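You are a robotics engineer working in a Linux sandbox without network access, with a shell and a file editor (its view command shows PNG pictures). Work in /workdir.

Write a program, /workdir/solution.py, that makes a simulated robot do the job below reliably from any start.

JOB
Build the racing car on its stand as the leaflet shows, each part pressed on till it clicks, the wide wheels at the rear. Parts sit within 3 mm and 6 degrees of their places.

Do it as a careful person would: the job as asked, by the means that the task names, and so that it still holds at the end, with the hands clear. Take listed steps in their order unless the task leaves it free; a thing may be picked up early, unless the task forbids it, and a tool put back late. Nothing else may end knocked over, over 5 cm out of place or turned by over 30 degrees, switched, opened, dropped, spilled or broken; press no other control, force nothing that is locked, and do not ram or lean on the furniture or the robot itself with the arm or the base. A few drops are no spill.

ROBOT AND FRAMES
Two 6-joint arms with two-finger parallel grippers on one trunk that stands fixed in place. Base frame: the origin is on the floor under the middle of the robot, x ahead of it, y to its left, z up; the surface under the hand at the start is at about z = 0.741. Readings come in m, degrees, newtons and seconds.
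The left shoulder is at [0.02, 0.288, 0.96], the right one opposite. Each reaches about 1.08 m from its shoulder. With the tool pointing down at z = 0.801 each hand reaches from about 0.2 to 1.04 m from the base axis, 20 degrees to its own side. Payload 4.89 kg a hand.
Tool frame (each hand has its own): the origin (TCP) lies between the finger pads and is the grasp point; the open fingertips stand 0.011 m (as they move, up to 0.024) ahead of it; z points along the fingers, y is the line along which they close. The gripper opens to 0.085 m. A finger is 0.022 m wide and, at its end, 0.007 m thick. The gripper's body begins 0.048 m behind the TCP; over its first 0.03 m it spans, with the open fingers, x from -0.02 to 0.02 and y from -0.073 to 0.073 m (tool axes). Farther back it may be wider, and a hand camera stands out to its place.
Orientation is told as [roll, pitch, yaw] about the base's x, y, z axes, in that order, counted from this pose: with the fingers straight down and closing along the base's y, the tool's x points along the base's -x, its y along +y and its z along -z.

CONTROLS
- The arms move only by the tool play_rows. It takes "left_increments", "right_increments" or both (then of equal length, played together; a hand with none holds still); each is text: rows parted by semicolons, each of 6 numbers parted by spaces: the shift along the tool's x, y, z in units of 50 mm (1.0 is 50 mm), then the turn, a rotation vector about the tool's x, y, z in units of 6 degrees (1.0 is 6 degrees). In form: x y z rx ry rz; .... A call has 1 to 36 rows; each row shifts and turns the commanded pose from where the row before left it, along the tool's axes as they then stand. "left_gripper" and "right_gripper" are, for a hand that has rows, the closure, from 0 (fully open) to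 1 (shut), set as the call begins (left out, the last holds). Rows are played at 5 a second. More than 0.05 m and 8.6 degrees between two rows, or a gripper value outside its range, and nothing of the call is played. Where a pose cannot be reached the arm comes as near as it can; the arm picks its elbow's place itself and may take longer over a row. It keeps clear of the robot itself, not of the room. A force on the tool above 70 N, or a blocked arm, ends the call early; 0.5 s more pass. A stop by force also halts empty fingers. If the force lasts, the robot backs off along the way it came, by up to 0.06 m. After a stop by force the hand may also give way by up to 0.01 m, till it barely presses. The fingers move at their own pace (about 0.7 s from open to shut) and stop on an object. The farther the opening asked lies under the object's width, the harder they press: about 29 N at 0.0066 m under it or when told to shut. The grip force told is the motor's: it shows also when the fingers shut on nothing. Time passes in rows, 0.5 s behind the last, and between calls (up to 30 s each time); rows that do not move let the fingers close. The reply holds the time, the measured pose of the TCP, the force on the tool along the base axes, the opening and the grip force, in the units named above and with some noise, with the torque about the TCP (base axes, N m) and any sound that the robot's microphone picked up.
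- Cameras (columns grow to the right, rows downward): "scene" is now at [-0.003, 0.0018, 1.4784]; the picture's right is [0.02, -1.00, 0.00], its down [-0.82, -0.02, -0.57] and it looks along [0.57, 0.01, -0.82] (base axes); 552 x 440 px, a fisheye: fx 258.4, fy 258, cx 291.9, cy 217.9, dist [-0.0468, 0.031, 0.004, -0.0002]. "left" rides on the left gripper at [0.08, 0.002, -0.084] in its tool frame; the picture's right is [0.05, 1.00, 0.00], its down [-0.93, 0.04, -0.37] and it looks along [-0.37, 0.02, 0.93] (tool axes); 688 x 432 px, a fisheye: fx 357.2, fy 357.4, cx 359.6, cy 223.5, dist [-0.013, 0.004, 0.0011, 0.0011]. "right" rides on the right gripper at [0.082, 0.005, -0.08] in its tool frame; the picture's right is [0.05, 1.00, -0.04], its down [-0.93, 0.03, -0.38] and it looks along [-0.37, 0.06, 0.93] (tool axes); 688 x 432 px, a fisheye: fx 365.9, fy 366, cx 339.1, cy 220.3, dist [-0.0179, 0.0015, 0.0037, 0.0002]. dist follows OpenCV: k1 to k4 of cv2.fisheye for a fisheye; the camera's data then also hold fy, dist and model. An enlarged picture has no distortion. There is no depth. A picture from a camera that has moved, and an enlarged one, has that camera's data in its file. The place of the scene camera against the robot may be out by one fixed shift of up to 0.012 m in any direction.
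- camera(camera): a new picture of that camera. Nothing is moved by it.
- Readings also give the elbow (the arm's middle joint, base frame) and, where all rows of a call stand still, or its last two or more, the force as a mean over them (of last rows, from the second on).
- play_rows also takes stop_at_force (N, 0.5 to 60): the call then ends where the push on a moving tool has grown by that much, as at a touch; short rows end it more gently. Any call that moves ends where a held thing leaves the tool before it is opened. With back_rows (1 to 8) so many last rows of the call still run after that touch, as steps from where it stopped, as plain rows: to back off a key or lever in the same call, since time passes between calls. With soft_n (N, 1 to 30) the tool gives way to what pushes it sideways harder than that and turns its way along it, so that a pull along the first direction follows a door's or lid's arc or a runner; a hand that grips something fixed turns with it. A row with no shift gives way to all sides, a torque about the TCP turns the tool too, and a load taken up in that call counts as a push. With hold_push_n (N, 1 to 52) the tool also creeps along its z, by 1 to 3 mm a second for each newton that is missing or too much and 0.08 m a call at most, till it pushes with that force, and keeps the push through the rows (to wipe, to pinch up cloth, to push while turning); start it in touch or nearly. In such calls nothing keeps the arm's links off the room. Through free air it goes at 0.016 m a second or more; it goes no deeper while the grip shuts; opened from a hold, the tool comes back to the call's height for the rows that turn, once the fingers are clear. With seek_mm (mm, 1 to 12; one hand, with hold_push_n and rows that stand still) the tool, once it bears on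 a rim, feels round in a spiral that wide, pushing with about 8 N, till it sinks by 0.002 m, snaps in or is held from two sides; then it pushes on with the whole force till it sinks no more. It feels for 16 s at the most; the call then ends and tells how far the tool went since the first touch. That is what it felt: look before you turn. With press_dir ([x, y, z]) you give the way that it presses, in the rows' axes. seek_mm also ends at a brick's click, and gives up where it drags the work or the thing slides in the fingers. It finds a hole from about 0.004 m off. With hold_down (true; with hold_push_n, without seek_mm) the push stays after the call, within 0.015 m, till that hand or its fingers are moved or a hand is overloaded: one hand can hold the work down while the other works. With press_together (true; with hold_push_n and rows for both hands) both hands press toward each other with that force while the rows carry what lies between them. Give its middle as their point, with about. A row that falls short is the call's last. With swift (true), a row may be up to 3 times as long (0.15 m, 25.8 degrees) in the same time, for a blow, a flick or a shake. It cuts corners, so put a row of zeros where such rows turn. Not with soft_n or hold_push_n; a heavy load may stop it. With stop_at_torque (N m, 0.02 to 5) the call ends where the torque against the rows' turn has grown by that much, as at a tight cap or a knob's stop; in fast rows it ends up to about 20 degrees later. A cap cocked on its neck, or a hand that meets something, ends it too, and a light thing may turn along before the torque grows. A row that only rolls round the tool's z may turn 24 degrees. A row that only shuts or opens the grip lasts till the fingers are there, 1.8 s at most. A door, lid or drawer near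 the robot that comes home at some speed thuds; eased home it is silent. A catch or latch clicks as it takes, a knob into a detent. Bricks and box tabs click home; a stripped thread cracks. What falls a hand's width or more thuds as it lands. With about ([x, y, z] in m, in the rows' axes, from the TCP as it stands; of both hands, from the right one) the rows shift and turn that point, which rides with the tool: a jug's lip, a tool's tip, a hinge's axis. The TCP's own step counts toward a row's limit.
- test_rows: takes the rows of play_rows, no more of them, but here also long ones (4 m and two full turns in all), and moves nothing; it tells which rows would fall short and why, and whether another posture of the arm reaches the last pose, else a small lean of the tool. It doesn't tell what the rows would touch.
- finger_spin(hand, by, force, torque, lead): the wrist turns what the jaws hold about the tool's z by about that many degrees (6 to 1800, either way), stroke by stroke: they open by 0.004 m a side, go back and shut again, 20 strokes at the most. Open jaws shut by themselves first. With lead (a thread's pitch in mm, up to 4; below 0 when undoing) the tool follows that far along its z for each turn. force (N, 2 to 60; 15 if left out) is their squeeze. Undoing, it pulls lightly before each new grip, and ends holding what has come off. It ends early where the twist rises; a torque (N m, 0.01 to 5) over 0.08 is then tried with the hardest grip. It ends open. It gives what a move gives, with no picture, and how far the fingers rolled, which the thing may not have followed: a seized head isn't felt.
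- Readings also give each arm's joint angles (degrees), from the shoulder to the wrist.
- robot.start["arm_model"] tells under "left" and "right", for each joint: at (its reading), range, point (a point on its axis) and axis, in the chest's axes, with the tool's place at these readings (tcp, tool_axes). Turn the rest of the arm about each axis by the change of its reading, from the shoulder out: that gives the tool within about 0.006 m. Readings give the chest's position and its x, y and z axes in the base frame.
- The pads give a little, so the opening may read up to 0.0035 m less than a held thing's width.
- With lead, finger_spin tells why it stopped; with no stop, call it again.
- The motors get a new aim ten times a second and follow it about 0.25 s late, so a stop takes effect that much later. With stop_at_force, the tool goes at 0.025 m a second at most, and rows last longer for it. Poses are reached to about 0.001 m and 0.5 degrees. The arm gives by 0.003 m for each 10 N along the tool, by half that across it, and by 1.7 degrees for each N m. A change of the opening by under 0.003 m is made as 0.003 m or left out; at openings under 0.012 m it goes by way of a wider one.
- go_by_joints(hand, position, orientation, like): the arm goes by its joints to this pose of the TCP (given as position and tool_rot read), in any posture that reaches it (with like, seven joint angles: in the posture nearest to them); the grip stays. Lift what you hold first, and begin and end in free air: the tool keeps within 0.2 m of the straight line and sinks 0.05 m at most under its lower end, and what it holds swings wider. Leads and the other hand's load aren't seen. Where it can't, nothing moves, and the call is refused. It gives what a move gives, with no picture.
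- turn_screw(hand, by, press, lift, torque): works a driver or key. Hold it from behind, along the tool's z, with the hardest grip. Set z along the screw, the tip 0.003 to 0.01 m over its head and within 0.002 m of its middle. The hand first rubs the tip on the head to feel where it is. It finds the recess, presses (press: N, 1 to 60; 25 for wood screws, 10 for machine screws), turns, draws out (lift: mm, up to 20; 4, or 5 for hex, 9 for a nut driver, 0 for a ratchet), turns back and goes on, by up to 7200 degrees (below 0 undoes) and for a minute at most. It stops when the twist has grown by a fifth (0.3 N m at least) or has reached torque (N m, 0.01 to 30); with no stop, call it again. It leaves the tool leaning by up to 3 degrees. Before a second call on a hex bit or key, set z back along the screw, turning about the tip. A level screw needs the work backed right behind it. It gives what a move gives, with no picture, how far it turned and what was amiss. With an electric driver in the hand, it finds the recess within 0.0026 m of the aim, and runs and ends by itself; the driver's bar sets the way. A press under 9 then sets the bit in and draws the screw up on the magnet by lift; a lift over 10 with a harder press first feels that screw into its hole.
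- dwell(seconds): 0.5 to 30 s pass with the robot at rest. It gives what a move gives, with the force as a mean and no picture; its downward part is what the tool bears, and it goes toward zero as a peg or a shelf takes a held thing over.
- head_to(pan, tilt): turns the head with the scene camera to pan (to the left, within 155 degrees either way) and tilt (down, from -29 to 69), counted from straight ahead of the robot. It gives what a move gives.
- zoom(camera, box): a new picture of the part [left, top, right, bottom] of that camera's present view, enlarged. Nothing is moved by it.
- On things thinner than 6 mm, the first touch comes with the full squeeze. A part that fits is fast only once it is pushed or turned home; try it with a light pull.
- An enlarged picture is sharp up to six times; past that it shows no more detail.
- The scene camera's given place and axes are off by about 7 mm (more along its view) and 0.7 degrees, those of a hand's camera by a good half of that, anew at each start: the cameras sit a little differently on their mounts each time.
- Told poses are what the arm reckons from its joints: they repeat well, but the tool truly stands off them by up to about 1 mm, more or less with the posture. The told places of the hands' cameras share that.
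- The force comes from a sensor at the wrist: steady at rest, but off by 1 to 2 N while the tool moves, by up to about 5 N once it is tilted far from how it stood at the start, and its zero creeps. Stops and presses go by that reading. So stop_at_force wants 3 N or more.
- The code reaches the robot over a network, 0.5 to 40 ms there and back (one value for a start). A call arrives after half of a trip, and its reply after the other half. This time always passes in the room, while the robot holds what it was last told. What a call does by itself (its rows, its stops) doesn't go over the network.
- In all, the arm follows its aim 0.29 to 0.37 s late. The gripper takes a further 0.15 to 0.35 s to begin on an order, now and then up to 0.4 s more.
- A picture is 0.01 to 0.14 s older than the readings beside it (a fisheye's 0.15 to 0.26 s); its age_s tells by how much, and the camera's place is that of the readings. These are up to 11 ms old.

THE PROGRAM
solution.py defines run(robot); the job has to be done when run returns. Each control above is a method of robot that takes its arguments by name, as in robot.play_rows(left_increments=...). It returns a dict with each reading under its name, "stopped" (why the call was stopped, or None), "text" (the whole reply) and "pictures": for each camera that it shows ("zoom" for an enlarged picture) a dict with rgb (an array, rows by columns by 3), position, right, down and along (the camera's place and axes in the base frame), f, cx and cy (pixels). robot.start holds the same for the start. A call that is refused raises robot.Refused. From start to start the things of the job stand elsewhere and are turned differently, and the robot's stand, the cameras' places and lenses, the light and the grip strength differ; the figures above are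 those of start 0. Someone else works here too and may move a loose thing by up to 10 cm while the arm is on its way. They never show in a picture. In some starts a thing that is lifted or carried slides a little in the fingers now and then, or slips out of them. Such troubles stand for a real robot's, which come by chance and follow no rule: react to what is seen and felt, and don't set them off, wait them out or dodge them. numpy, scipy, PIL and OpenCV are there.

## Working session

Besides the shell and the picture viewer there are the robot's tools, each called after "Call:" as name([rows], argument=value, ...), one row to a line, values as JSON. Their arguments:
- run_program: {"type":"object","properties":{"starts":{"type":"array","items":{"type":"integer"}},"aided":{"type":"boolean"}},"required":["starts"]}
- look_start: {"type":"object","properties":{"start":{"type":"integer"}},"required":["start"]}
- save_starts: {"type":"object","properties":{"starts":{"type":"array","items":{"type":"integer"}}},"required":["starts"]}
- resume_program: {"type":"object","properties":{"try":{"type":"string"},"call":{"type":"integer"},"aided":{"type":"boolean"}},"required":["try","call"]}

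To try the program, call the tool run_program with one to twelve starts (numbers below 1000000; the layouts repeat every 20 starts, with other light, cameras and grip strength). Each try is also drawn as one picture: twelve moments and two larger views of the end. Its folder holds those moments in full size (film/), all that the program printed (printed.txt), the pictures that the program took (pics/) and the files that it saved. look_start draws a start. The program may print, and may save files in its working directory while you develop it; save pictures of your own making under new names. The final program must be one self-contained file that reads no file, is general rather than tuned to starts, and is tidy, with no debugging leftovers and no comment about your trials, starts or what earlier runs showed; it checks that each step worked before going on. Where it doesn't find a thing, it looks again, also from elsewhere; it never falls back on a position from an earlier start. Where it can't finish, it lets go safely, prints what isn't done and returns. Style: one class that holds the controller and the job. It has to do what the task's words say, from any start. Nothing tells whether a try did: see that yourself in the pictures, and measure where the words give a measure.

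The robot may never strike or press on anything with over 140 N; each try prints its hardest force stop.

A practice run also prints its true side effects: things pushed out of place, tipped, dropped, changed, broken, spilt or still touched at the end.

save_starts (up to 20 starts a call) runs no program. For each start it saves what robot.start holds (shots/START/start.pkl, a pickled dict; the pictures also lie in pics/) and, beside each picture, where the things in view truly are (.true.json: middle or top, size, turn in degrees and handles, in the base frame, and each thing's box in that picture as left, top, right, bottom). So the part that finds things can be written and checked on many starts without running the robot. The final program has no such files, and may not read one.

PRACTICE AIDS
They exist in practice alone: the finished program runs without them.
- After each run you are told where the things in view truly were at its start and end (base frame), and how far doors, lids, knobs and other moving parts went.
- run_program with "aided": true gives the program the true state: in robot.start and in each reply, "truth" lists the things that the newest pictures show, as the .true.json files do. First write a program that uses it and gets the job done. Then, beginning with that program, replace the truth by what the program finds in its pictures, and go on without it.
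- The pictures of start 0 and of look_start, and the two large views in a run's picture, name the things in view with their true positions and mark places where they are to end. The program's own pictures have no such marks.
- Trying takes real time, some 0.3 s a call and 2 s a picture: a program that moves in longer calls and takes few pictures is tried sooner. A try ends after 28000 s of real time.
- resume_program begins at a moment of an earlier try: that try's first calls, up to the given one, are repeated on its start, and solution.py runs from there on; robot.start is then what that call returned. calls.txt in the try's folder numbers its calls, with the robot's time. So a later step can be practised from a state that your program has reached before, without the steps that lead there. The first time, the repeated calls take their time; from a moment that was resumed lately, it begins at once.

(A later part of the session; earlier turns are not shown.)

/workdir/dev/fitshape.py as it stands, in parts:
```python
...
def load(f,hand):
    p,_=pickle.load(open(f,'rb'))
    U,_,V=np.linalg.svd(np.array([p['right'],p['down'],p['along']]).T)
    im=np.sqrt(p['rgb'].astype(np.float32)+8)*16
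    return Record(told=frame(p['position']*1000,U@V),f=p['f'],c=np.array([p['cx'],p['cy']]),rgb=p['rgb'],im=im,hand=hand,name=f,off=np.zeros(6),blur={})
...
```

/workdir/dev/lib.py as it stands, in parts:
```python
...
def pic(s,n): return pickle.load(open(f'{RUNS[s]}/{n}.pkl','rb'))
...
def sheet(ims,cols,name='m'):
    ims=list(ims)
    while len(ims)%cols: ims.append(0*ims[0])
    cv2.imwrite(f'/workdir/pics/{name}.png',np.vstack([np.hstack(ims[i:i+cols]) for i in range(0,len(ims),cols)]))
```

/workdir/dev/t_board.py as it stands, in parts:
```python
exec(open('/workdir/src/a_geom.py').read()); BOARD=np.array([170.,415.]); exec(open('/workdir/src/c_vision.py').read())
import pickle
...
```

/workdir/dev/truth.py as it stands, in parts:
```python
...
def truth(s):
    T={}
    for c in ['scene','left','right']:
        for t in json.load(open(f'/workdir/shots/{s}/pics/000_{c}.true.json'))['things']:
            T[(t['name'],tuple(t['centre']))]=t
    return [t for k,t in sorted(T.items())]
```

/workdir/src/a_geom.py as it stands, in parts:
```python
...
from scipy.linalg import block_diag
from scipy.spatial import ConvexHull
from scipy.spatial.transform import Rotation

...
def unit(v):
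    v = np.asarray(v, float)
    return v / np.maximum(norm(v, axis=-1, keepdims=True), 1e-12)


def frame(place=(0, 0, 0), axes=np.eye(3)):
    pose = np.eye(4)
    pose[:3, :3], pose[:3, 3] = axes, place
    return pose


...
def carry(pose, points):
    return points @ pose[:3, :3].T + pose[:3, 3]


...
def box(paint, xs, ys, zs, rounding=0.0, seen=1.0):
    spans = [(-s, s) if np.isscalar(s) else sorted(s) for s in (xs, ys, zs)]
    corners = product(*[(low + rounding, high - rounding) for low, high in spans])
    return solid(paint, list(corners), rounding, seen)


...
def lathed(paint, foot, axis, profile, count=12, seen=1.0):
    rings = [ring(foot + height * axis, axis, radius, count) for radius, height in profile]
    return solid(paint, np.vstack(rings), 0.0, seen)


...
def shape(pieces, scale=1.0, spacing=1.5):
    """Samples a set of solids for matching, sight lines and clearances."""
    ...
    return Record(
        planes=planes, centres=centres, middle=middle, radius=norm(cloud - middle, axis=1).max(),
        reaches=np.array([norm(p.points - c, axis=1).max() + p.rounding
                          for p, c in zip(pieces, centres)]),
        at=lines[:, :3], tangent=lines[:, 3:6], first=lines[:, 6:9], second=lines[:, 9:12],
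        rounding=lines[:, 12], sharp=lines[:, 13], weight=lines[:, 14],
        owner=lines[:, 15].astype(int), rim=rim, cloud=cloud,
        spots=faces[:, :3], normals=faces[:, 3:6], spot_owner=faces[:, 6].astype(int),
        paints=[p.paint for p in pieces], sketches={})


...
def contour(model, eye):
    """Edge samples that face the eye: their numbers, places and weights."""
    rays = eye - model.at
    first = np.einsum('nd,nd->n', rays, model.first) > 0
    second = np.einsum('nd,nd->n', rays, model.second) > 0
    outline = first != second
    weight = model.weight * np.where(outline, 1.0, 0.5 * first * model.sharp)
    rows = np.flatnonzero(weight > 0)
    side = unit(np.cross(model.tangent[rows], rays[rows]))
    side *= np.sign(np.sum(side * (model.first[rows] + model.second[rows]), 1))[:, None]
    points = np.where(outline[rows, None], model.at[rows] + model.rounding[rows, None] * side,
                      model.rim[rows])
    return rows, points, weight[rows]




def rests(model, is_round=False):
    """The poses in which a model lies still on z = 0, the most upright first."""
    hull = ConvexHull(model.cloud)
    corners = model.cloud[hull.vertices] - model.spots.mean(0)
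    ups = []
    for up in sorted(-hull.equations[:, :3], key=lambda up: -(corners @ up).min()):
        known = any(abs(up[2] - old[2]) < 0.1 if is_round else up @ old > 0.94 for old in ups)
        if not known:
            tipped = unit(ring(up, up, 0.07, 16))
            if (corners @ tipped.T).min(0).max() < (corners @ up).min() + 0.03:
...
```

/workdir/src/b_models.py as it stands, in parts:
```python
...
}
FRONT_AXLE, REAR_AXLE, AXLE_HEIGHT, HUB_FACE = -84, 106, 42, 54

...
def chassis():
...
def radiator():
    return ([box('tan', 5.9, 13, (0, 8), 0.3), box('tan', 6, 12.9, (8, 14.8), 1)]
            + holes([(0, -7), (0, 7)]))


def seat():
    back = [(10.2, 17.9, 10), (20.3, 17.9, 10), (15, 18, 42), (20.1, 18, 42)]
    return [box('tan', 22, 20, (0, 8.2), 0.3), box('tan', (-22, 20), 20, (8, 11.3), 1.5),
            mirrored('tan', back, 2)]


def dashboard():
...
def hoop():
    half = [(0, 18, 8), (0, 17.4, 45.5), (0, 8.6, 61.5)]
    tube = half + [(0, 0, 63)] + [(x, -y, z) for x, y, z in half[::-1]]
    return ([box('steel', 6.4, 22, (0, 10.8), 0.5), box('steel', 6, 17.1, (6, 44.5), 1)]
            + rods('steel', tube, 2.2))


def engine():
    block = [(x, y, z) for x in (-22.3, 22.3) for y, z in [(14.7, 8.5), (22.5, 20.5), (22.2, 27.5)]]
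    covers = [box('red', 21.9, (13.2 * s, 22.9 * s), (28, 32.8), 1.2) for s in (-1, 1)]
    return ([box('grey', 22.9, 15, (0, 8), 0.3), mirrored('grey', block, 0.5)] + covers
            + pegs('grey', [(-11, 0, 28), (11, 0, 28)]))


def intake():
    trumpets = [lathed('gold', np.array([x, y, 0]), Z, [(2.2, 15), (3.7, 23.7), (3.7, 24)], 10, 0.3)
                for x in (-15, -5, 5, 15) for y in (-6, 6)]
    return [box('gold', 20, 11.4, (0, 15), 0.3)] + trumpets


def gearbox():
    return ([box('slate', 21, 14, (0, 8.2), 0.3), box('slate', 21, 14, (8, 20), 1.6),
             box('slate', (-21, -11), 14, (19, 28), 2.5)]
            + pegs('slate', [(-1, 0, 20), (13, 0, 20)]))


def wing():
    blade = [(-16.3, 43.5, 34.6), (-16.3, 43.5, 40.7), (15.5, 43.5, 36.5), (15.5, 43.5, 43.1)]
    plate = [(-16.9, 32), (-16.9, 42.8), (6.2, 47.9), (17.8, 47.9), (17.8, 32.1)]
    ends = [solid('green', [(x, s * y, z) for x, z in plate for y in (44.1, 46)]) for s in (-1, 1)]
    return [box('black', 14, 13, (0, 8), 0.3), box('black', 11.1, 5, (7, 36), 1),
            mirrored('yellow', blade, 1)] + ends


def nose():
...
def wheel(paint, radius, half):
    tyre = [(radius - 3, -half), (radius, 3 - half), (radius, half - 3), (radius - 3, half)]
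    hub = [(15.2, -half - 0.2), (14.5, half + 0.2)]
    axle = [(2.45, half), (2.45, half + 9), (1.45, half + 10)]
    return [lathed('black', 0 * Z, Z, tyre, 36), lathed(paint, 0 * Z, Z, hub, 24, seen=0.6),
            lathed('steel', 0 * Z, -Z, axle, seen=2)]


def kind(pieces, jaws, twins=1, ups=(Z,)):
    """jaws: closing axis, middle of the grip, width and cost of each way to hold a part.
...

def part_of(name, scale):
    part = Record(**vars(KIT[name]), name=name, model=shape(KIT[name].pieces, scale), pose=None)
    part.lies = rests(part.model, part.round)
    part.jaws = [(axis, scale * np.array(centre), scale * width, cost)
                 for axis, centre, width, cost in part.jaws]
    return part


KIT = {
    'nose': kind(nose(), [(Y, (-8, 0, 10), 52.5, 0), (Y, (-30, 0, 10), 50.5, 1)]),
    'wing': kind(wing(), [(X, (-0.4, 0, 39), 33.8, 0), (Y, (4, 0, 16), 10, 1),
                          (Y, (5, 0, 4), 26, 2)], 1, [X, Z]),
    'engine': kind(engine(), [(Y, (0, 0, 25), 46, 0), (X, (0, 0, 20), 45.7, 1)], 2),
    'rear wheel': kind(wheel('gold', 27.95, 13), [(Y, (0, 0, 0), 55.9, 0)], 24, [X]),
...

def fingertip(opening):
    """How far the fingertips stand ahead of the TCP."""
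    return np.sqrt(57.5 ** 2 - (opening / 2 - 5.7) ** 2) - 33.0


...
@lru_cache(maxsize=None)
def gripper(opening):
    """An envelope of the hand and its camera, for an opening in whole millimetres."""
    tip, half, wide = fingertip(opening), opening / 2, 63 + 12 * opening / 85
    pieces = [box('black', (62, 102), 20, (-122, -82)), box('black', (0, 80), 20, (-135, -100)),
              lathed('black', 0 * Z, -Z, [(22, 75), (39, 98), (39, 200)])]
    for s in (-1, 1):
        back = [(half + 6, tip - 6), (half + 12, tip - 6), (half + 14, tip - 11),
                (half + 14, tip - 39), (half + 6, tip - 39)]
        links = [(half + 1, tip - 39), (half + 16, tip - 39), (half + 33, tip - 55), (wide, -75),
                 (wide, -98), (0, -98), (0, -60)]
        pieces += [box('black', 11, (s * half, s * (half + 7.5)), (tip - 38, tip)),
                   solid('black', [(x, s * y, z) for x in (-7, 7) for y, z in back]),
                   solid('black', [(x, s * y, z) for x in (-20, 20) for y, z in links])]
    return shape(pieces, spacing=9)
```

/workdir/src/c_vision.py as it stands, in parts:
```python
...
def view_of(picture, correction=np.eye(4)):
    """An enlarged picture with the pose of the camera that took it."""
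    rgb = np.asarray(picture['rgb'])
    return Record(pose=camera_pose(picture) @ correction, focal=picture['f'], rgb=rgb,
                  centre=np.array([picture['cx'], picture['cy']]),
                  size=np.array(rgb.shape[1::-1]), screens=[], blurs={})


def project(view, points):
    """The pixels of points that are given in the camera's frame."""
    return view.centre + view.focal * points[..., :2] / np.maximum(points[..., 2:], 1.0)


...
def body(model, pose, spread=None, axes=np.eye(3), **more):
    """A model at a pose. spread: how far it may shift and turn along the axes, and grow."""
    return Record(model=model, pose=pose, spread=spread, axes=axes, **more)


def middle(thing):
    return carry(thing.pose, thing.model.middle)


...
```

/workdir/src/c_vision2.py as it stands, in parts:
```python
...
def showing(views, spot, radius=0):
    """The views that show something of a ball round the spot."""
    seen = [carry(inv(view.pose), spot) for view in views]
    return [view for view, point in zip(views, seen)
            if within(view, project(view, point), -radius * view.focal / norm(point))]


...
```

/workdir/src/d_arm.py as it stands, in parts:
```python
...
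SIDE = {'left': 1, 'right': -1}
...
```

```bash
cd /workdir && cat src/c_vision2.py; ls dev 2>/dev/null
```

```text
# ---------------------------------------------------------------- searching

DIRECTIONS = 8


def fitness(colours, mean, scatter):
    return -0.5 * (((colours - mean) / scatter) ** 2).sum(-1) - np.log(scatter).sum()


def paint_votes(colours, wood):
    """For each paint, how well the colours speak for it against the ground: -1 to 1."""
    ground = np.maximum(fitness(colours, [0, 0, -0.04], [0.03, 0.018, 0.15]),
                        fitness(colours, wood - [0, 0, 0.05], [0.07, 0.028, 0.17]))
    ground = np.maximum(ground, -0.5)
    return np.array([np.clip((fitness(colours, *paint) - ground) / 2, -1, 1)
                     for paint in PAINTS.values()])


def prepare(view, distance, blue, wood):
    """Gives a view its maps of votes for each edge direction and each paint."""
    view.shrink = shrink = max(1, round(1.5 * view.focal / distance))
    colours = hues(blurred(view, 0.45 * shrink)[::shrink, ::shrink])
    light = np.concatenate([[0.0]] + [
        (colours - ground)[norm((colours - ground)[..., :2], axis=2) < 0.05, 2]
        for ground in (blue, wood)])
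    view.blue, view.wood = blue + np.median(light) * Z, wood - blue
    image = blurred(view, 0.45 * shrink)
    dx, dy = [cv2.Sobel(image, cv2.CV_32F, k, 1 - k, scale=shrink / 8) for k in (1, 0)]
    xx, xy, yy = (dx * dx).sum(2), (dx * dy).sum(2), (dy * dy).sum(2)
    angle, strength = np.arctan2(2 * xy, xx - yy), (xx + yy) / (xx + yy + 150)
    spread = cv2.getStructuringElement(cv2.MORPH_ELLIPSE, (2 * shrink + 1,) * 2)
    lines = [cv2.dilate(strength * np.cos(angle - 2 * np.pi * k / DIRECTIONS).clip(0) ** 2, spread)
             for k in range(DIRECTIONS)]
    lines = np.array(lines)[:, ::shrink, ::shrink]
    votes = np.concatenate([1.3 * lines - 0.6 * lines.mean(0) - 0.3,
                            paint_votes(colours - view.blue, view.wood)])
    view.votes = np.pad(100 * votes[:, 1:-1, 1:-1], [(0, 0), (1, 1), (1, 1)]).astype(np.int8)


def silence(view, thing):
    """Takes the votes away from the part of a view that a known thing covers."""
    covered = np.zeros(view.votes.shape[1:], np.uint8)
    pixels = project(view, carry(inv(view.pose) @ thing.pose, thing.model.rim)) / view.shrink
    for owner in np.unique(thing.model.owner):
        outline = cv2.convexHull(pixels[thing.model.owner == owner].round().astype(np.int32))
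        cv2.fillConvexPoly(covered, outline, 1)
    view.votes[:, cv2.dilate(covered, np.ones((3, 3))) > 0] = 0


def facing(model, eye):
    return np.flatnonzero((unit(eye - model.spots) * model.normals).sum(1) > 0.25)


def paint_numbers(model, rows):
    return np.array([list(PAINTS).index(paint) for paint in model.paints])[model.spot_owner[rows]]


def sketch(model, eye, count=56):
    """Some edge points and some paint spots of a model, as seen from about that side."""
    key = tuple(np.round(5 * unit(eye - model.middle)).astype(int))
    if key not in model.sketches:
        def evenly(weight):
            marks = (np.arange(count) + 0.5) / count * weight.sum()
            return np.searchsorted(np.cumsum(weight), marks)

        eye = model.middle + 450 * unit(eye - model.middle)
        rows, points, weight = contour(model, eye)
        weight *= norm(np.cross(model.tangent[rows], unit(eye - points)), axis=1)
        lines = evenly(weight * ~hidden(model, points, eye, model.owner[rows]))
        spots = facing(model, eye)[::1 + len(model.spots) // 800]
        area = (unit(eye - model.spots[spots]) * model.normals[spots]).sum(1)
        spots = spots[evenly(area * ~hidden(model, model.spots[spots], eye, model.spot_owner[spots]))]
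        ends = points[lines] + model.tangent[rows[lines]]
        model.sketches[key] = (np.array([points[lines], model.spots[spots], ends]),
                               DIRECTIONS + paint_numbers(model, spots))
    return model.sketches[key]


def tally(view, model, poses, shifts):
    """The view's votes for a model at each of the poses, moved by each of the shifts."""
    relative = inv(view.pose) @ poses
    points, paints = map(np.array, zip(*[sketch(model, back[:3, 3]) for back in inv(relative)]))
    seen = np.einsum('tij,tknj->tkni', relative[:, :3, :3], points) + relative[:, None, None, :3, 3]
    pixels = project(view, seen) / view.shrink
    dx, dy = np.moveaxis(pixels[:, 2] - pixels[:, 0], -1, 0)
    lines = np.round(np.arctan2(dx, -dy) * DIRECTIONS / np.pi).astype(int) % DIRECTIONS
    moves = np.vstack([0 * Z, shifts]) + carry(poses[0], model.middle)
    moves = project(view, carry(inv(view.pose), moves)) / view.shrink
    moves = np.round(moves[1:] - moves[0]).astype(int)
    wide = abs(moves).max()
    votes = np.pad(view.votes, [(0, 0), (2 * wide,) * 2, (2 * wide,) * 2])
    windows = sliding_window_view(votes, (2 * wide + 1,) * 2, axis=(1, 2))
    corner = np.clip(np.round(pixels[:, :2]) + wide, 0, np.subtract(windows.shape[2:0:-1], 1))
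    picked = windows[np.stack([lines, paints], 1), *np.moveaxis(corner.astype(int), -1, 0)[::-1]]
    sums = picked.sum((1, 2), dtype=np.int16)
    return sums[:, wide + moves[:, 1], wide + moves[:, 0]] / (200.0 * lines.shape[1])


def likely_spots(views, model, points, count):
    """The grid points round which the views show most of the model's paints."""
    paints = DIRECTIONS + paint_numbers(model, slice(None))
    shares = np.bincount(paints) / len(paints)
    pitch = norm(points[0, 1] - points[0, 0])
    pixels = [project(view, carry(inv(view.pose), points)) for view in views]
    cover = np.maximum(sum(within(view, p) for view, p in zip(views, pixels)), 1)
    amount = sum(sample(np.tensordot(shares, view.votes[:len(shares)].clip(0), 1), p / view.shrink)
                 for view, p in zip(views, pixels)) / cover
    amount = cv2.GaussianBlur(amount, (0, 0), 0.35 * model.radius / pitch)
    spots, least = [], 0.15 * amount.max()
    while len(spots) < count and amount.max() > least:
        spots.append(points.reshape(-1, 3)[amount.argmax()])
        amount[norm(points - spots[-1], axis=2) < 14 + 0.4 * model.radius] = 0
    return spots


def paint_match(views, thing, others):
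    """How well the colours on a thing agree with its paints (-1 to 1), and how often it is seen."""
    model, votes, counts, sightings = thing.model, *np.zeros((2, len(PAINTS))), 0.0
    for view in views:
        rows = facing(model, carry(inv(thing.pose), view.pose[:3, 3]))
        rows = rows[::1 + len(model.spots) // 1000]
        pixels = project(view, carry(inv(view.pose) @ thing.pose, model.spots[rows]))
        clear = in_sight(view, thing, model.spots[rows], model.spot_owner[rows], others)
        colours = hues(sample(blurred(view, 1), pixels[None])[0]) - view.blue
        paints = paint_numbers(model, rows)
        np.add.at(votes, paints, clear * paint_votes(colours, view.wood)[paints, range(len(rows))])
        np.add.at(counts, paints, clear)
        sightings += within(view, pixels).mean()
    return votes @ (counts + 3) ** -0.5 / (np.sqrt(counts).sum() + 1), sightings


def showing(views, spot, radius=0):
    """The views that show something of a ball round the spot."""
    seen = [carry(inv(view.pose), spot) for view in views]
    return [view for view, point in zip(views, seen)
            if within(view, project(view, point), -radius * view.focal / norm(point))]


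def supports(board, spot):
    """What a thing at the spot may lie on: the board, the table or the step between them."""
    local = carry(inv(board.pose), spot) * [1, 1, 0]
    side = np.argmax(abs(local[:2]) - board.half)
    beyond, outward = abs(local[side]) - board.half[side], np.sign(local[side]) * np.eye(3)[side]
    choices = [(beyond < 25, 0, 0), (beyond > -10, 1, 0), (-25 < beyond < 40, 0.45, 18)]
    return [board.pose @ frame(local - drop * BOARD_THICKNESS * Z)
            @ turn(lean * DEG * np.cross(Z, outward)) for likely, drop, lean in choices if likely]


def guesses(views, model, lies, support, count):
    """The best few poses of a model that lies near the support's origin, with their votes."""
    views = showing(views, support[:3, 3], 0.5 * model.radius)
    turns = np.linspace(0, 2 * np.pi, 4 * round(max(7, model.radius / 4)), endpoint=False)
    poses = np.array([support @ turn(angle * Z) @ lie for lie in lies for angle in turns])
    shifts = grid(np.eye(4), [14 + 0.25 * model.radius] * 2, 1.5).reshape(-1, 3)
    votes = sum((tally(view, model, poses, shifts) for view in views),
                np.zeros((len(poses), len(shifts))))
    best = votes.max(1).reshape(len(lies), -1)
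    peaks = np.where((best >= np.roll(best, 1, 1)) & (best >= np.roll(best, -1, 1)), best, -9)
    return [(peaks.flat[k] / max(1, len(views)) ** 0.7, frame(shifts[votes[k].argmax()]) @ poses[k])
            for k in np.argsort(-peaks.ravel())[:count]]


def best_fit(views, part, poses, others, reaches, growth):
    """Fits a part from each of the poses and gives the result with the highest merit."""
    results = [body(part.model, np.eye(4), merit=-1.0)]
    for pose in poses:
        thing = body(part.model, pose, freedom(4, tilt=10, growth=growth))
        near = showing(views, middle(thing), 0.5 * part.model.radius)
        fit(near, [thing], reaches, others, slack=0.15)
        colour, sightings = paint_match(near, thing, others)
        detail = np.sqrt(thing.length / (9 * part.model.radius * max(sightings, 1)))
        usual = (np.array(part.ups) @ thing.pose[2, :3]).max() > 0.8
        thing.merit = (thing.match - 0.18) * detail + 0.25 * colour + 0.06 * usual
        results.append(thing)
    return max(results, key=lambda result: result.merit)


def flipped(thing):
    """A thing's pose, and the half-turned poses that it could be mistaken for."""
    pivot = frame(thing.model.spots.mean(0))
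    axes = 0 * Z, X, Y, Z, unit(Z - X)
    return [thing.pose @ pivot @ turn(np.pi * axis) @ inv(pivot) for axis in axes]


def search(views, part, board, spots, others, reaches=(3, 2, 1.2, 0.8), growth=0.0):
    """The best match of a part that lies near one of the spots."""
    found = []
    for spot in spots:
        here = [guess for support in supports(board, spot)
                for guess in guesses(views, part.model, part.lies, support, 6)]
        found += sorted(here, key=lambda guess: -guess[0])[:7]
    poses = [pose for _, pose in sorted(found, key=lambda guess: -guess[0])[:14]]
    best = best_fit(views, part, poses, others, reaches, growth)
    return best_fit(views, part, flipped(best) if poses else [], others, reaches, growth)


def overlap(first, second):
    """Whether two things claim the same place."""
    return norm((middle(first) - middle(second))[:2]) < 0.45 * min(
        first.model.radius + second.model.radius, 55)


def mosaic(views, points, balanced=False):
    """The hues that each view shows at a grid's points, masked where it shows none."""
    layers = []
    for view in views:
        tones, seen = rectified(view, points)
        colours = hues(tones) - (view.blue if balanced else 0)
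        layers.append(np.ma.array(colours, mask=np.repeat(~seen[..., None], 3, 2)))
    return np.ma.stack(layers)


def measured_board(views, rough):
    """The board's outline at the height at which the views agree about its rim."""
    def discord(lift):
        colours = mosaic(views, grid(rough.pose @ frame(lift * Z), rough.half + 70, 6), True)
        wood = np.array([view.wood for view in views])[:, None, None]
        return (abs(colours - wood) * [1, 1, 0.2]).sum(-1).clip(0.1, 0.25).var(0).mean()

    lift = 0
    for steps in (np.arange(-70, 71, 10), np.arange(-6, 7, 2)):
        lift = min(lift + steps, key=discord)
    return outlined_board(views, rough, rough.pose[2, 3] + lift)


def outlined_board(views, rough, height):
    points = grid(frame((height - rough.pose[2, 3]) * Z) @ rough.pose, rough.half + 70, 2.5)
    blueness = mosaic(views, points, True)[..., 0].clip(-0.4, -0.1).mean(0).filled(-0.4)
    return board_outline(points, 1.0 * (blueness > -0.25))


def leaflet_behind(views, board):
    """The leaflet as a wedge, from the white of its foot behind the board."""
    strip = frame([board.half[0] + 64, 0, -BOARD_THICKNESS])
    local = grid(strip, (55, board.half[1]), 3)
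    colours = np.ma.median(mosaic(views, carry(board.pose, local), True), 0).filled(0)
    wood = np.median([view.wood for view in views], 0)
    greyness = norm((colours - PAINTS['grey'][0])[..., :2], axis=2)
    paper = (greyness < np.minimum(0.15, norm((colours - wood)[..., :2], axis=2)))
    mask = cv2.morphologyEx((paper & (colours[..., 2] > -0.3)).astype(np.uint8), cv2.MORPH_OPEN,
                            np.ones((25, 3)))
    if not mask.any():
        return []
    xs, ys, _ = local[mask > 0].T
    foot, ys = xs.min() - 3, ys[xs < xs.min() + 25]
    corners = [(foot + x, y, z - BOARD_THICKNESS) for y in (ys.min() - 10, ys.max() + 10)
               for x, z in [(0, 0), (0, 5), (160, 290), (200, 290), (200, 0)]]
    return [body(shape([solid('grey', corners)], spacing=6), board.pose)]
base.py
cal.pkl
col.pkl
collect.py
fitshape.py
go_search.sh
lib.py
mini.py
mont.py
o1
pm.py
rect.py
state.pkl
t_board.py
t_cal.py
t_col.py
t_search.py
t_tmp.py
t_true.py
true.pkl
truth.py
```

```bash
cd /workdir && cat dev/mini.py dev/collect.py dev/lib.py dev/t_search.py dev/go_search.sh dev/mont.py; ls runs | head -40
```

```text
import pickle
class Mini:
    def __init__(s,robot):
        s.robot=robot; s.state=robot.start; s.mount={}; s.lens=robot.start['pictures']
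        for h in SIDE: s.mount[h]=inv(s.tool(h))@s.told(s.lens[h])
    def told(s,p):
        U,_,V=np.linalg.svd(np.array([p['right'],p['down'],p['along']]).T); return frame(np.array(p['position'])*1000,U@V)
    def tool(s,h): return frame(np.array(s.state[h+'_position'])*1000,Rotation.from_euler('xyz',s.state[h+'_tool_rot'],degrees=True).as_matrix()@TOOL_DOWN)
    def play(s,h,poses,opening=None,rest=0,start=None,**k):
        poses=[s.tool(h) if start is None else start]+list(poses); poses+=poses[-1:]*rest
        rows=[step_of(inv(a)@b)/([50]*3+[6*DEG]*3) for a,b in zip(poses,poses[1:])]
        for i in range(0,len(rows),36):
            a={h+'_increments':'; '.join(' '.join('%.5f'%x for x in r) for r in rows[i:i+36])}
            if opening is not None: a[h+'_gripper']=float(1-opening/85)
            s.state=s.robot.play_rows(**a,**k)
            if s.state['stopped']: print('STOP',s.state['stopped']); break
        return s.state
    def move(s,h,T,**k): return s.play(h,between(h,s.tool(h),T),**k)
    def zoom(s,h,P,rad,name):
        p=s.lens[h]; c=carry(inv(s.tool(h)@s.mount[h]),P); r=np.hypot(*c[:2])+1e-9; th=np.arctan2(r,c[2])
        u=np.array([p['cx'],p['cy']])+p['f']*th*c[:2]/r; w=p['f']*np.arctan(rad/norm(c))
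        o=s.robot.zoom(camera=h,box=[int(x) for x in(max(0,u[0]-w),max(0,u[1]-w),min(688,u[0]+w),min(432,u[1]+w))])
        pickle.dump((o['pictures']['zoom'],{k:v for k,v in s.state.items() if k!='pictures'}),open(name+'.pkl','wb'))
    def aim(s,h,P,az,el,dist,roll):
        d=np.cos(el*DEG)*heading(az*DEG)-np.sin(el*DEG)*Z
        T=rolled(h,P-d*dist,d,roll*DEG)
        C=frame(P-d*dist,np.array([T[:3,1],-T[:3,0],T[:3,2]]).T)
        return C@inv(s.mount[h])
BOARD=np.array([170.,415.])
def viewpoint(c,hand,target,way,distance,side):
    for extra in np.arange(0,40,4)*DEG:
        w=unit(way+np.tan(extra)*unit((target-shoulder(hand))*[1,1,0]))
        y=unit(side-w*(side@w))
        R=(frame(axes=np.array([np.cross(y,w),y,w]).T)@turn(Y*10*DEG))[:3,:3]
        T=frame(target-w*distance-R@c.mount[hand][:3,3],R)
        if posture(hand,T).fine: return T
    print('no viewpoint')
def run(robot):
    c=Mini(robot)
    park={h:frame([400,SIDE[h]*380,1060],TOOL_DOWN) for h in SIDE}
    for h in SIDE: c.move(h,park[h])
    def scene(name,box):
        o=robot.zoom(camera='scene',box=[int(b) for b in box]); pickle.dump((o['pictures']['zoom'],{'truth':o['truth']}),open(name+'.pkl','wb')); return o
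    robot.head_to(pan=0,tilt=45); robot.dwell(seconds=0.6)
    p=robot.camera(camera='scene')['pictures']['scene']
    o=scene('board',[p['cx']-175,p['cy']-175,p['cx']+175,p['cy']+175])
    ch=[t for t in o['truth']+robot.start['truth'] if 'chassis' in t['name']][0]
    g=grid(frame([720,0,750]),(450,850),5); b=board_outline(g,hues(rectified(view_of(o['pictures']['zoom']),g)[0])[...,0])
    v,u,_,B=b.pose[:3].T
    q=carry(inv(c.told(p)),B+v*275+Z*125-u*35); r=np.hypot(*q[:2]); m=np.array([p['cx'],p['cy']])+p['f']*np.arctan2(r,q[2])*q[:2]/r
    scene('leaflet',np.r_[m-58,m+58])
    cell=lambda i,j:B+u*i*130+v*(j*138-10)
    for h in SIDE:
        s=SIDE[h]
        for k,(i,j) in enumerate(((3,-1),(3,1),(1,1),(1,-1))):
            c.move(h,viewpoint(c,h,cell(s*i,j),unit(-Z+v*(0.28+0.08*j)),450,u),rest=3)
            c.zoom(h,cell(s*i,j),175,'tile_%s%da'%(h[0],k))
            c.zoom(h,cell(s*(4-i),j),175,'tile_%s%db'%(h[0],k))
        C=np.array(ch['centre'])*1000
        for k,w in enumerate((unit(-Z+v*0.9),unit(-Z-u*s*0.5-v*0.2))):
            c.move(h,viewpoint(c,h,C,w,380,u),rest=3)
            c.zoom(h,C,150,'car_%s%d'%(h[0],k))
        c.move(h,frame([520,s*250+B[1]*0.6,1000],TOOL_DOWN))
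        for w in (85,24):
            c.play(h,[],opening=w,rest=8)
            c.zoom(h,carry(c.tool(h),Z*5),w/2+25,'own_%s%d'%(h[0],w))
        c.move(h,park[h],opening=85)
    print('done')
import glob,pickle,os,sys,time,json
os.environ['OMP_NUM_THREADS']='1'; os.environ['OPENBLAS_NUM_THREADS']='1'
for _f in sorted(glob.glob('/workdir/src/[a-z]_*.py')): exec(compile(open(_f).read(),_f,'exec'))
np.set_printoptions(suppress=True,linewidth=200,precision=2)
from truth import truth
RUNS={int(d.split('start')[1]):d for d in sorted(glob.glob('/workdir/runs/009_*')+glob.glob('/workdir/runs/010_*'))}
def pic(s,n): return pickle.load(open(f'{RUNS[s]}/{n}.pkl','rb'))
def toolof(st,h): return frame(np.array(st[h+'_position'])*1000,Rotation.from_euler('xyz',st[h+'_tool_rot'],degrees=True).as_matrix()@TOOL_DOWN)
def six(T): return step_of(T)*[1,1,1,57.3,57.3,57.3]
def overlay(v,things,size=400,others=(),crop=True,gamma=.7):
    im=(255*(v.rgb[:,:,::-1]/255.)**gamma).astype(np.uint8)
    U=[project(v,carry(inv(v.pose)@t.pose,visible_edges(v,t,[*things,*others])[0])) for t in things]
    u=project(v,carry(inv(v.pose)@things[0].pose,things[0].model.cloud))
    lo,hi=(u.min(0),u.max(0)) if crop else (np.zeros(2),v.size*1.)
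    k=size/((hi-lo).max()*(1.3 if crop else 1)); A=np.c_[-np.eye(2)*k,size/2+k*(lo+hi)/2]
    im=cv2.warpAffine(im,A,(size,size),flags=cv2.INTER_LINEAR)
    for u,c in zip(U,[(0,255,0),(255,0,255),(0,255,255)]*9):
        for p in u@A[:,:2].T+A[:,2]: cv2.circle(im,tuple(int(x) for x in np.round(p*16)),12,c,-1,cv2.LINE_AA,4)
    return im
def sheet(ims,cols,name='m'):
    ims=list(ims)
    while len(ims)%cols: ims.append(0*ims[0])
    cv2.imwrite(f'/workdir/pics/{name}.png',np.vstack([np.hstack(ims[i:i+cols]) for i in range(0,len(ims),cols)]))
from lib import *
CAL=pickle.load(open('cal.pkl','rb')); TRUE=pickle.load(open('true.pkl','rb')); IM=[]
for s in [int(a) for a in sys.argv[1:]] or RUNS:
    t0=time.time(); k,L=TRUE[s]
    t=[t for t in truth(s%20)+truth(s%20+20) if 'project' in t['name']][0]; z=dict(L)['chassis'][2,3]; half=np.array(t['size'][1::-1])*500
    P=frame(np.r_[np.array(t['centre'][:2])*1000,z])@turn(Z*(t['yaw']+90)*DEG); g=grid(P@frame(Z*12),half+110,4); l=grid(np.eye(4),half+110,4); V=[]
    for h in SIDE:
        vs=[view_of(pic(s,f'tile_{h[0]}{k}{a}')[0],CAL[s,h]) for k in range(4) for a in 'ab']; R=[rectified(v,g) for v in vs]
        blue=np.median(np.vstack([hues(im)[ok&(abs(l[...,:2])<half-20).all(2)] for im,ok in R]),0); wood=np.median(np.vstack([hues(im)[ok&(abs(l[...,:2])>half+20).any(2)&(l[...,0]<half[0])] for im,ok in R]),0)
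        for v in vs: prepare(v,470,blue,wood)
        V+=vs
    B=measured_board(V,Record(pose=frame([20,10,15])@P,half=half)); dz=B.pose[2,3]-z; m=shape(chassis(),.96); F=leaflet_behind(V,B)
    for v in V: silence(v,F[0])
    c=search(V,Record(model=m,lies=[frame(-m.middle*[1,1,0])],ups=[Z]),B,likely_spots(V,m,g,3),F,(5,3,2,1.2,.8),.04); K=norm(c.pose[:3,0]); c.pose[:3,:3]/=K; K*=.96; c.model=shape(chassis(),K)
    F+=[c]; q=F[0].model.cloud; out=[round(dz),np.round([q[:,0].min()-half[0],q[:,1].min(),q[:,1].max()]),six(inv(dict(L)['chassis'])@c.pose).round(1),round(K/k,4),round(c.merit,2)]
    for v in V: silence(v,c)
    todo=[part_of(n,K) for n in KIT for _ in range(1+('wheel' in n))]
    for p in todo: p.b=None
    for least in (.55,.45,.35,-1):
        for p in todo: p.b=search(V,p,B,likely_spots(V,p.model,g,3 if least>.5 else 8),F)
        for p in sorted(todo,key=lambda p:-p.b.merit):
            b=p.b; n=p.name
            if b.merit<least or any(overlap(b,f) for f in F[2:]): continue
            todo=[x for x in todo if x is not p]; F.append(b)
            err=min((norm(middle(b)-carry(T,p.model.middle)),min(norm(turn_of(inv(T@w)@b.pose)) for w in p.twins)/DEG) for nn,T in L if nn==n)
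            for v in V: silence(v,b)
            bad=err[0]>2.5 or err[1]>10
            out.append('%s %.2f%s'%(n[:4],b.merit,' ERR %.0f %.0f'%err if bad else ''))
            if bad and n!='radiator': IM+=[overlay(v,[b],150,F) for v in showing(V,middle(b),10)[:1]]; sheet(IM[:16],8,'s'+sys.argv[1])
        out.append('|')
    print(s,round(time.time()-t0),*out,flush=True)
cd /workdir/dev; rm -f ../pics/s0.png ../pics/s27.png; python3 t_search.py 0 21 22 24 25 > o1 & python3 t_search.py 27 29 30 31; wait; cat o1; python3 -c "
import cv2,numpy as np,glob
cv2.imwrite('../pics/m.png',np.vstack([cv2.imread(f) for f in glob.glob('../pics/s0.png')+glob.glob('../pics/s27.png')]))"
#!/usr/bin/env python3
import sys,cv2,numpy as np
# mont.py cols size [flip] files...
cols,size=int(sys.argv[1]),int(sys.argv[2]); fs=sys.argv[3:]
flip=fs[0]=='flip'
if flip: fs=fs[1:]
ims=[]
for f in fs:
    a=cv2.imread(f)
    if a is None: a=np.zeros((size,size,3),np.uint8)
    if flip: a=a[::-1,::-1]
    a=cv2.resize(a,(size,int(round(size*a.shape[0]/a.shape[1]))),interpolation=cv2.INTER_AREA).copy()
    cv2.putText(a,f.split('/')[-1][:-4],(3,14),0,0.5,(0,255,255),1); ims.append(a)
H=max(i.shape[0] for i in ims)
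ims=[np.vstack([i,np.zeros((H-i.shape[0],size,3),np.uint8)]) for i in ims]
while len(ims)%cols: ims.append(np.zeros_like(ims[0]))
cv2.imwrite('/workdir/pics/m.png',np.vstack([np.hstack(ims[i:i+cols]) for i in range(0,len(ims),cols)]))
002_start0
003_start0
004_start0
006_start0
007_start3
009_start0
010_start21
010_start22
010_start24
010_start25
010_start27
010_start29
010_start30
010_start31
```

View /workdir/start0/pics/000_scene.png

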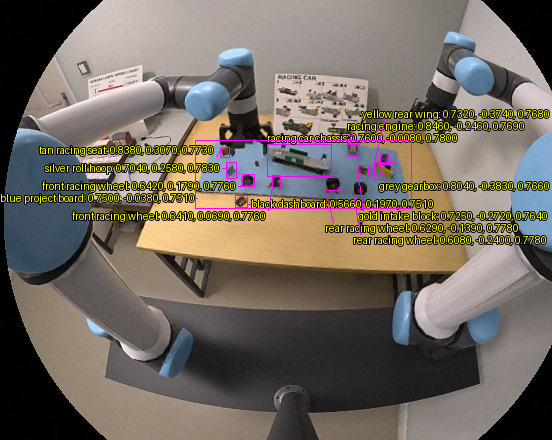

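```bash
cd /workdir/dev && cat truth.py && python3 -c "
from lib import *
a=pic(0,'leaflet')[0]['rgb']; b=pic(0,'board')[0]['rgb']
print(a.shape,b.shape)
b=np.array(b); h=b.shape[0]
b=b[int(.3*h):int(.7*h),int(.15*h):int(.95*h)]
b=cv2.resize(b,(900,450),interpolation=cv2.INTER_CUBIC); a=cv2.resize(np.array(a),(900,900),interpolation=cv2.INTER_CUBIC)[80:760]
cv2.imwrite('../pics/m.png',np.vstack([a,b])[:,:,::-1])
import pprint
for t in truth(0)[:4]: print(t)
"; tail -5 ../runs/009_start0/calls.txt | cut -c1-200
```

```text
import json
def truth(s):
    T={}
    for c in ['scene','left','right']:
        for t in json.load(open(f'/workdir/shots/{s}/pics/000_{c}.true.json'))['things']:
            T[(t['name'],tuple(t['centre']))]=t
    return [t for k,t in sorted(T.items())]
(552, 552, 3) (552, 552, 3)
{'name': 'black dashboard', 'centre': [0.566, 0.197, 0.751], 'size': [0.02, 0.039, 0.031], 'yaw': -129.0, 'tilt': 90, 'foot_top_z': [0.741, 0.761], 'box': [641, 165, 662, 192]}
{'name': 'blue project board', 'centre': [0.75, -0.038, 0.751], 'size': [0.844, 0.329, 0.019], 'yaw': -94.0, 'tilt': 0, 'foot_top_z': [0.741, 0.76], 'box': [254, 135, 692, 374]}
{'name': 'copper radiator', 'centre': [0.755, 0.157, 0.758], 'size': [0.011, 0.024, 0.014], 'yaw': -70.0, 'tilt': 90, 'foot_top_z': [0.753, 0.764], 'box': [608, 268, 618, 285]}
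{'name': 'front racing wheel', 'centre': [0.641, 0.069, 0.776], 'size': [0.046, 0.046, 0.027], 'yaw': 161.0, 'tilt': 90, 'foot_top_z': [0.753, 0.799], 'box': [595, 206, 621, 238]}
47 48.3 s play_rows
48 48.3 s zoom
49 51.5 s play_rows
50 51.6 s zoom
51 53.6 s play_rows
```

View /workdir/pics/m.png

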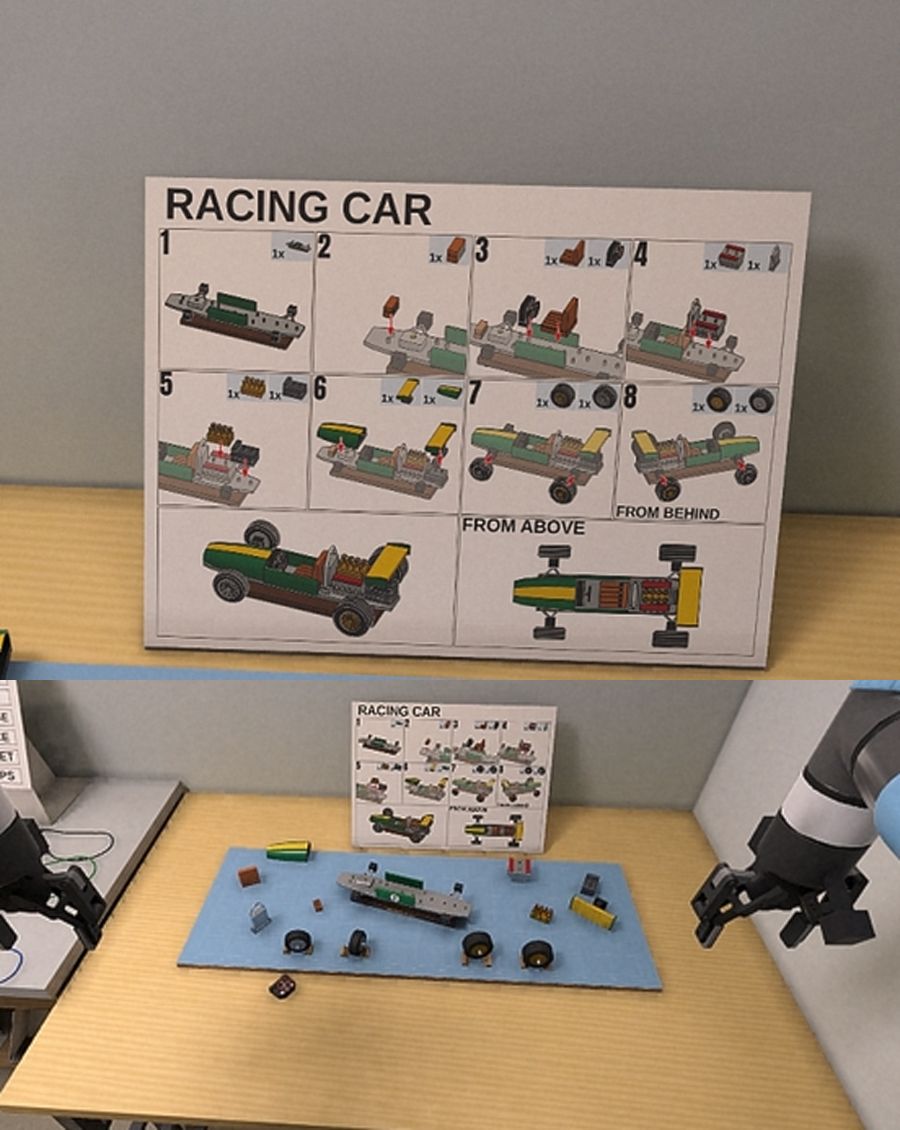

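```bash
cd /workdir && python3 - <<'EOF'
import re
def sub(f,a,b):
    s=open(f).read(); assert s.count(a)==1,(f,a,s.count(a)); open(f,'w').write(s.replace(a,b))
sub('src/a_geom.py','''    return rows, points, weight[rows]




def rests''','''    return rows, points, weight[rows]


def gap(model, pose, points, least=25.0):
    """How near the points come to a model, if nearer than the least given."""
    local = carry(inv(pose), points)
    squares = (local ** 2).sum(1)
    for planes, centre, reach in zip(model.planes, model.centres, model.reaches):
        near = local[squares - 2 * local @ centre + centre @ centre < (reach + max(least, 0)) ** 2]
        least = (planes[:, :3] @ near.T + planes[:, 3:]).max(0).min(initial=least)
    return least


def rests''')
sub('src/a_geom.py','''        paints=[p.paint for p in pieces], sketches={})''','''        coarse=cloud[np.unique((cloud // 3) @ [1, 1e3, 1e6], return_index=True)[1]],
        corners=np.vstack([p.points for p in pieces]),
        paints=[p.paint for p in pieces], sketches={})''')
sub('src/a_geom.py','from scipy.spatial import ConvexHull\n','from scipy.spatial import ConvexHull, KDTree\nfrom scipy.spatial.distance import cdist\n')
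s=open('src/b_models.py').read()
a=s.index('def part_of'); b=s.index('KIT = {'); c=s.index('def fingertip')
s=s[:a]+'''KIT = {
    'chassis': kind(chassis(), [(Y, (6, 0, 50), 54, 0)]),
    'nose': kind(nose(), [(Y, (-8, 0, 10), 52.5, 0), (Y, (-30, 0, 10), 50.5, 2),
                          (Z, (-20, 0, 13.3), 26.6, 0)]),
    'wing': kind(wing(), [(X, (-0.4, 0, 39), 33.8, 0), (Y, (4, 0, 16), 10, 1),
                          (Y, (0, 0, 6), 26, 2), (Z, (0, 0, 21.8), 43.6, 1)], 1, [X, Z]),
    'engine': kind(engine(), [(Y, (0, 0, 25), 46, 0), (X, (0, 0, 20), 45.7, 2)], 2),
    'rear wheel': kind(wheel('gold', 27.95, 13), [(Y, (0, 0, 0), 55.9, 0)], 24, [X]),
    'front wheel': kind(wheel('steel', 24.9, 9.5), [(Y, (0, 0, 0), 49.8, 0)], 24, [X]),
    'dashboard': kind(dashboard(), [(X, (3.65, 0, 21), 21.5, 0), (Y, (-1.5, 0, 17), 42, 0)],
                      1, [X, Z]),
    'seat': kind(seat(), [(Y, (16, 0, 33), 40, 0.5), (Y, (4, 0, 10), 40, 0),
                          (X, (0, 0, 5), 44, 2)]),
    'intake': kind(intake(), [(Y, (0, 0, 11), 22.8, 0), (X, (0, 0, 9), 40, 1)], 2),
    'gearbox': kind(gearbox(), [(Y, (0, 0, 12), 28, 0), (X, (0, 0, 11), 42, 1)]),
    'radiator': kind(radiator(), [(Y, (0, 0, 8), 26, 0), (X, (0, 0, 8), 12, 1)], 1, [X, Z]),
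    'hoop': kind(hoop(), [(Y, (0, 0, 36), 39.5, 0), (X, (0, 0, 30), 12, 0.5)], 2),
}
LEAFLET = [
    ('radiator', (-114, 0, 36)),
    ('seat', (12, 0, 36)), ('dashboard', (-39, 0, 36)),
    ('engine', (77, 0, 36)), ('hoop', (44, 0, 36)),
    ('intake', (77, 0, 64)), ('gearbox', (123, 0, 36)),
    ('wing', (129, 0, 56)), ('nose', (-54, 0, 36)),
    ('rear wheel', (REAR_AXLE, -67, 42)), ('front wheel', (FRONT_AXLE, -63.5, 42)),
    ('rear wheel', (REAR_AXLE, 67, 42)), ('front wheel', (FRONT_AXLE, 63.5, 42)),
]


def part_of(name, scale, place=(0, 0, 0)):
    """A part of the kit with its seat on the car. Where it lies isn't known yet."""
    part = Record(**vars(KIT[name]), name=name, model=shape(KIT[name].pieces, scale),
                  pose=None, mounted=False, mistakes=[], grips=None)
    part.lies = rests(part.model, part.round)[:1 if name == 'chassis' else None]
    part.jaws = [(axis, scale * np.array(centre), scale * width, cost)
                 for axis, centre, width, cost in part.jaws]
    side = np.sign(place[1])
    part.seat = frame(scale * np.array(place), np.c_[Z, side * X, side * Y] if side else np.eye(3))
    return part


'''+s[c:]
s=s.replace("FRONT_AXLE, REAR_AXLE, AXLE_HEIGHT, HUB_FACE = -84, 106, 42, 54","FRONT_AXLE, REAR_AXLE = -84, 106")
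s=s.replace('''def gripper(opening):
    """An envelope of the hand and its camera, for an opening in whole millimetres."""''','''def gripper(opening, camera=True):
    """An envelope of the hand, for an opening in whole millimetres."""''')
s=s.replace('''    pieces = [box('black', (62, 102), 20, (-122, -82)), box('black', (0, 80), 20, (-135, -100)),
              lathed('black', 0 * Z, -Z, [(22, 75), (39, 98), (39, 200)])]
''','''    pieces = [lathed('black', 0 * Z, -Z, [(22, 75), (39, 98), (39, 200)])]
    if camera:
        pieces += [box('black', (62, 102), 20, (-122, -82)), box('black', (0, 80), 20, (-135, -100))]
''')
s=s.replace('''    hub = [(15.2, -half - 0.2), (14.5, half + 0.2)]
    axle = [(2.45, half), (2.45, half + 9), (1.45, half + 10)]
    return [lathed('black', 0 * Z, Z, tyre, 36), lathed(paint, 0 * Z, Z, hub, 24, seen=0.6),
            lathed('steel', 0 * Z, -Z, axle, seen=2)]''','''    axle = [(2.45, half), (2.45, half + 9), (1.45, half + 10)]
    return [lathed('black', 0 * Z, Z, tyre, 36), lathed('grey', 0 * Z, -Z, axle, seen=2),
            lathed(paint, 0 * Z, Z, [(14.5, 0), (14.5, half + 0.2)], 24, seen=0.6),
            lathed('grey', 0 * Z, -Z, [(15.2, 0), (15.2, half + 0.2)], 24, seen=0.6)]''')
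open('src/b_models.py','w').write(s)
EOF
cd dev; python3 -c "
from lib import *
CAL=pickle.load(open('cal.pkl','rb')); TRUE=pickle.load(open('true.pkl','rb')); IM=[]
for s in (25,27):
  k,L=TRUE[s]
  V=[view_of(pic(s,f'tile_{h[0]}{j}{a}')[0],CAL[s,h]) for h in SIDE for j in range(4) for a in 'ab']
  for n,T in L:
    if 'wheel' in n:
      b=body(part_of(n,k).model,T); vs=showing(V,middle(b),-25); vs.sort(key=lambda v:unit(v.pose[:3,3]-T[:3,3])@T[:3,2])
      for v in vs[:1]+vs[-1:]:
        u=project(v,carry(inv(v.pose),T[:3,3])); IM.append(cv2.resize(cv2.getRectSubPix(v.rgb[:,:,::-1].copy(),(150,150),tuple(map(float,u))),(120,120)))
sheet(IM,8)
for s in range(20):
  T=truth(s)+truth(s+20); c=[t for t in T if 'chassis' in t['name']][0]; b=[t for t in T if 'project' in t['name']][0]
  print(s,c['centre'][:2],c['yaw'],b['centre'][:2],b['yaw'],end=' | ')
"
```

```text
0 [0.76, -0.008] -111.0 [0.75, -0.038] -94.0 | 1 [0.685, -0.195] -101.0 [0.679, -0.198] -99.0 | 2 [0.685, 0.014] -171.0 [0.706, 0.034] -80.0 | 3 [0.618, -0.026] 95.0 [0.631, 0.059] -89.0 | 4 [0.762, -0.154] 66.0 [0.742, -0.12] -103.0 | 5 [0.741, -0.094] -117.0 [0.73, -0.094] -101.0 | 6 [0.774, -0.169] -113.0 [0.771, -0.173] -99.0 | 7 [0.728, 0.014] 46.0 [0.689, -0.031] -92.0 | 8 [0.706, -0.134] -102.0 [0.701, -0.136] -96.0 | 9 [0.811, -0.16] -103.0 [0.786, -0.159] -96.0 | 10 [0.764, 0.007] 84.0 [0.764, 0.054] -79.0 | 11 [0.706, -0.103] 93.0 [0.711, -0.125] -96.0 | 12 [0.725, -0.048] -110.0 [0.698, -0.054] -96.0 | 13 [0.694, -0.069] 62.0 [0.673, -0.106] -88.0 | 14 [0.73, -0.107] -89.0 [0.705, -0.105] -98.0 | 15 [0.809, -0.025] -89.0 [0.797, -0.019] -92.0 | 16 [0.812, 0.054] -90.0 [0.782, 0.118] -79.0 | 17 [0.772, 0.029] -83.0 [0.77, 0.013] -78.0 | 18 [0.758, -0.149] -107.0 [0.755, -0.158] -105.0 | 19 [0.781,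 -0.103] -100.0 [0.774, -0.11] -100.0 | 
```

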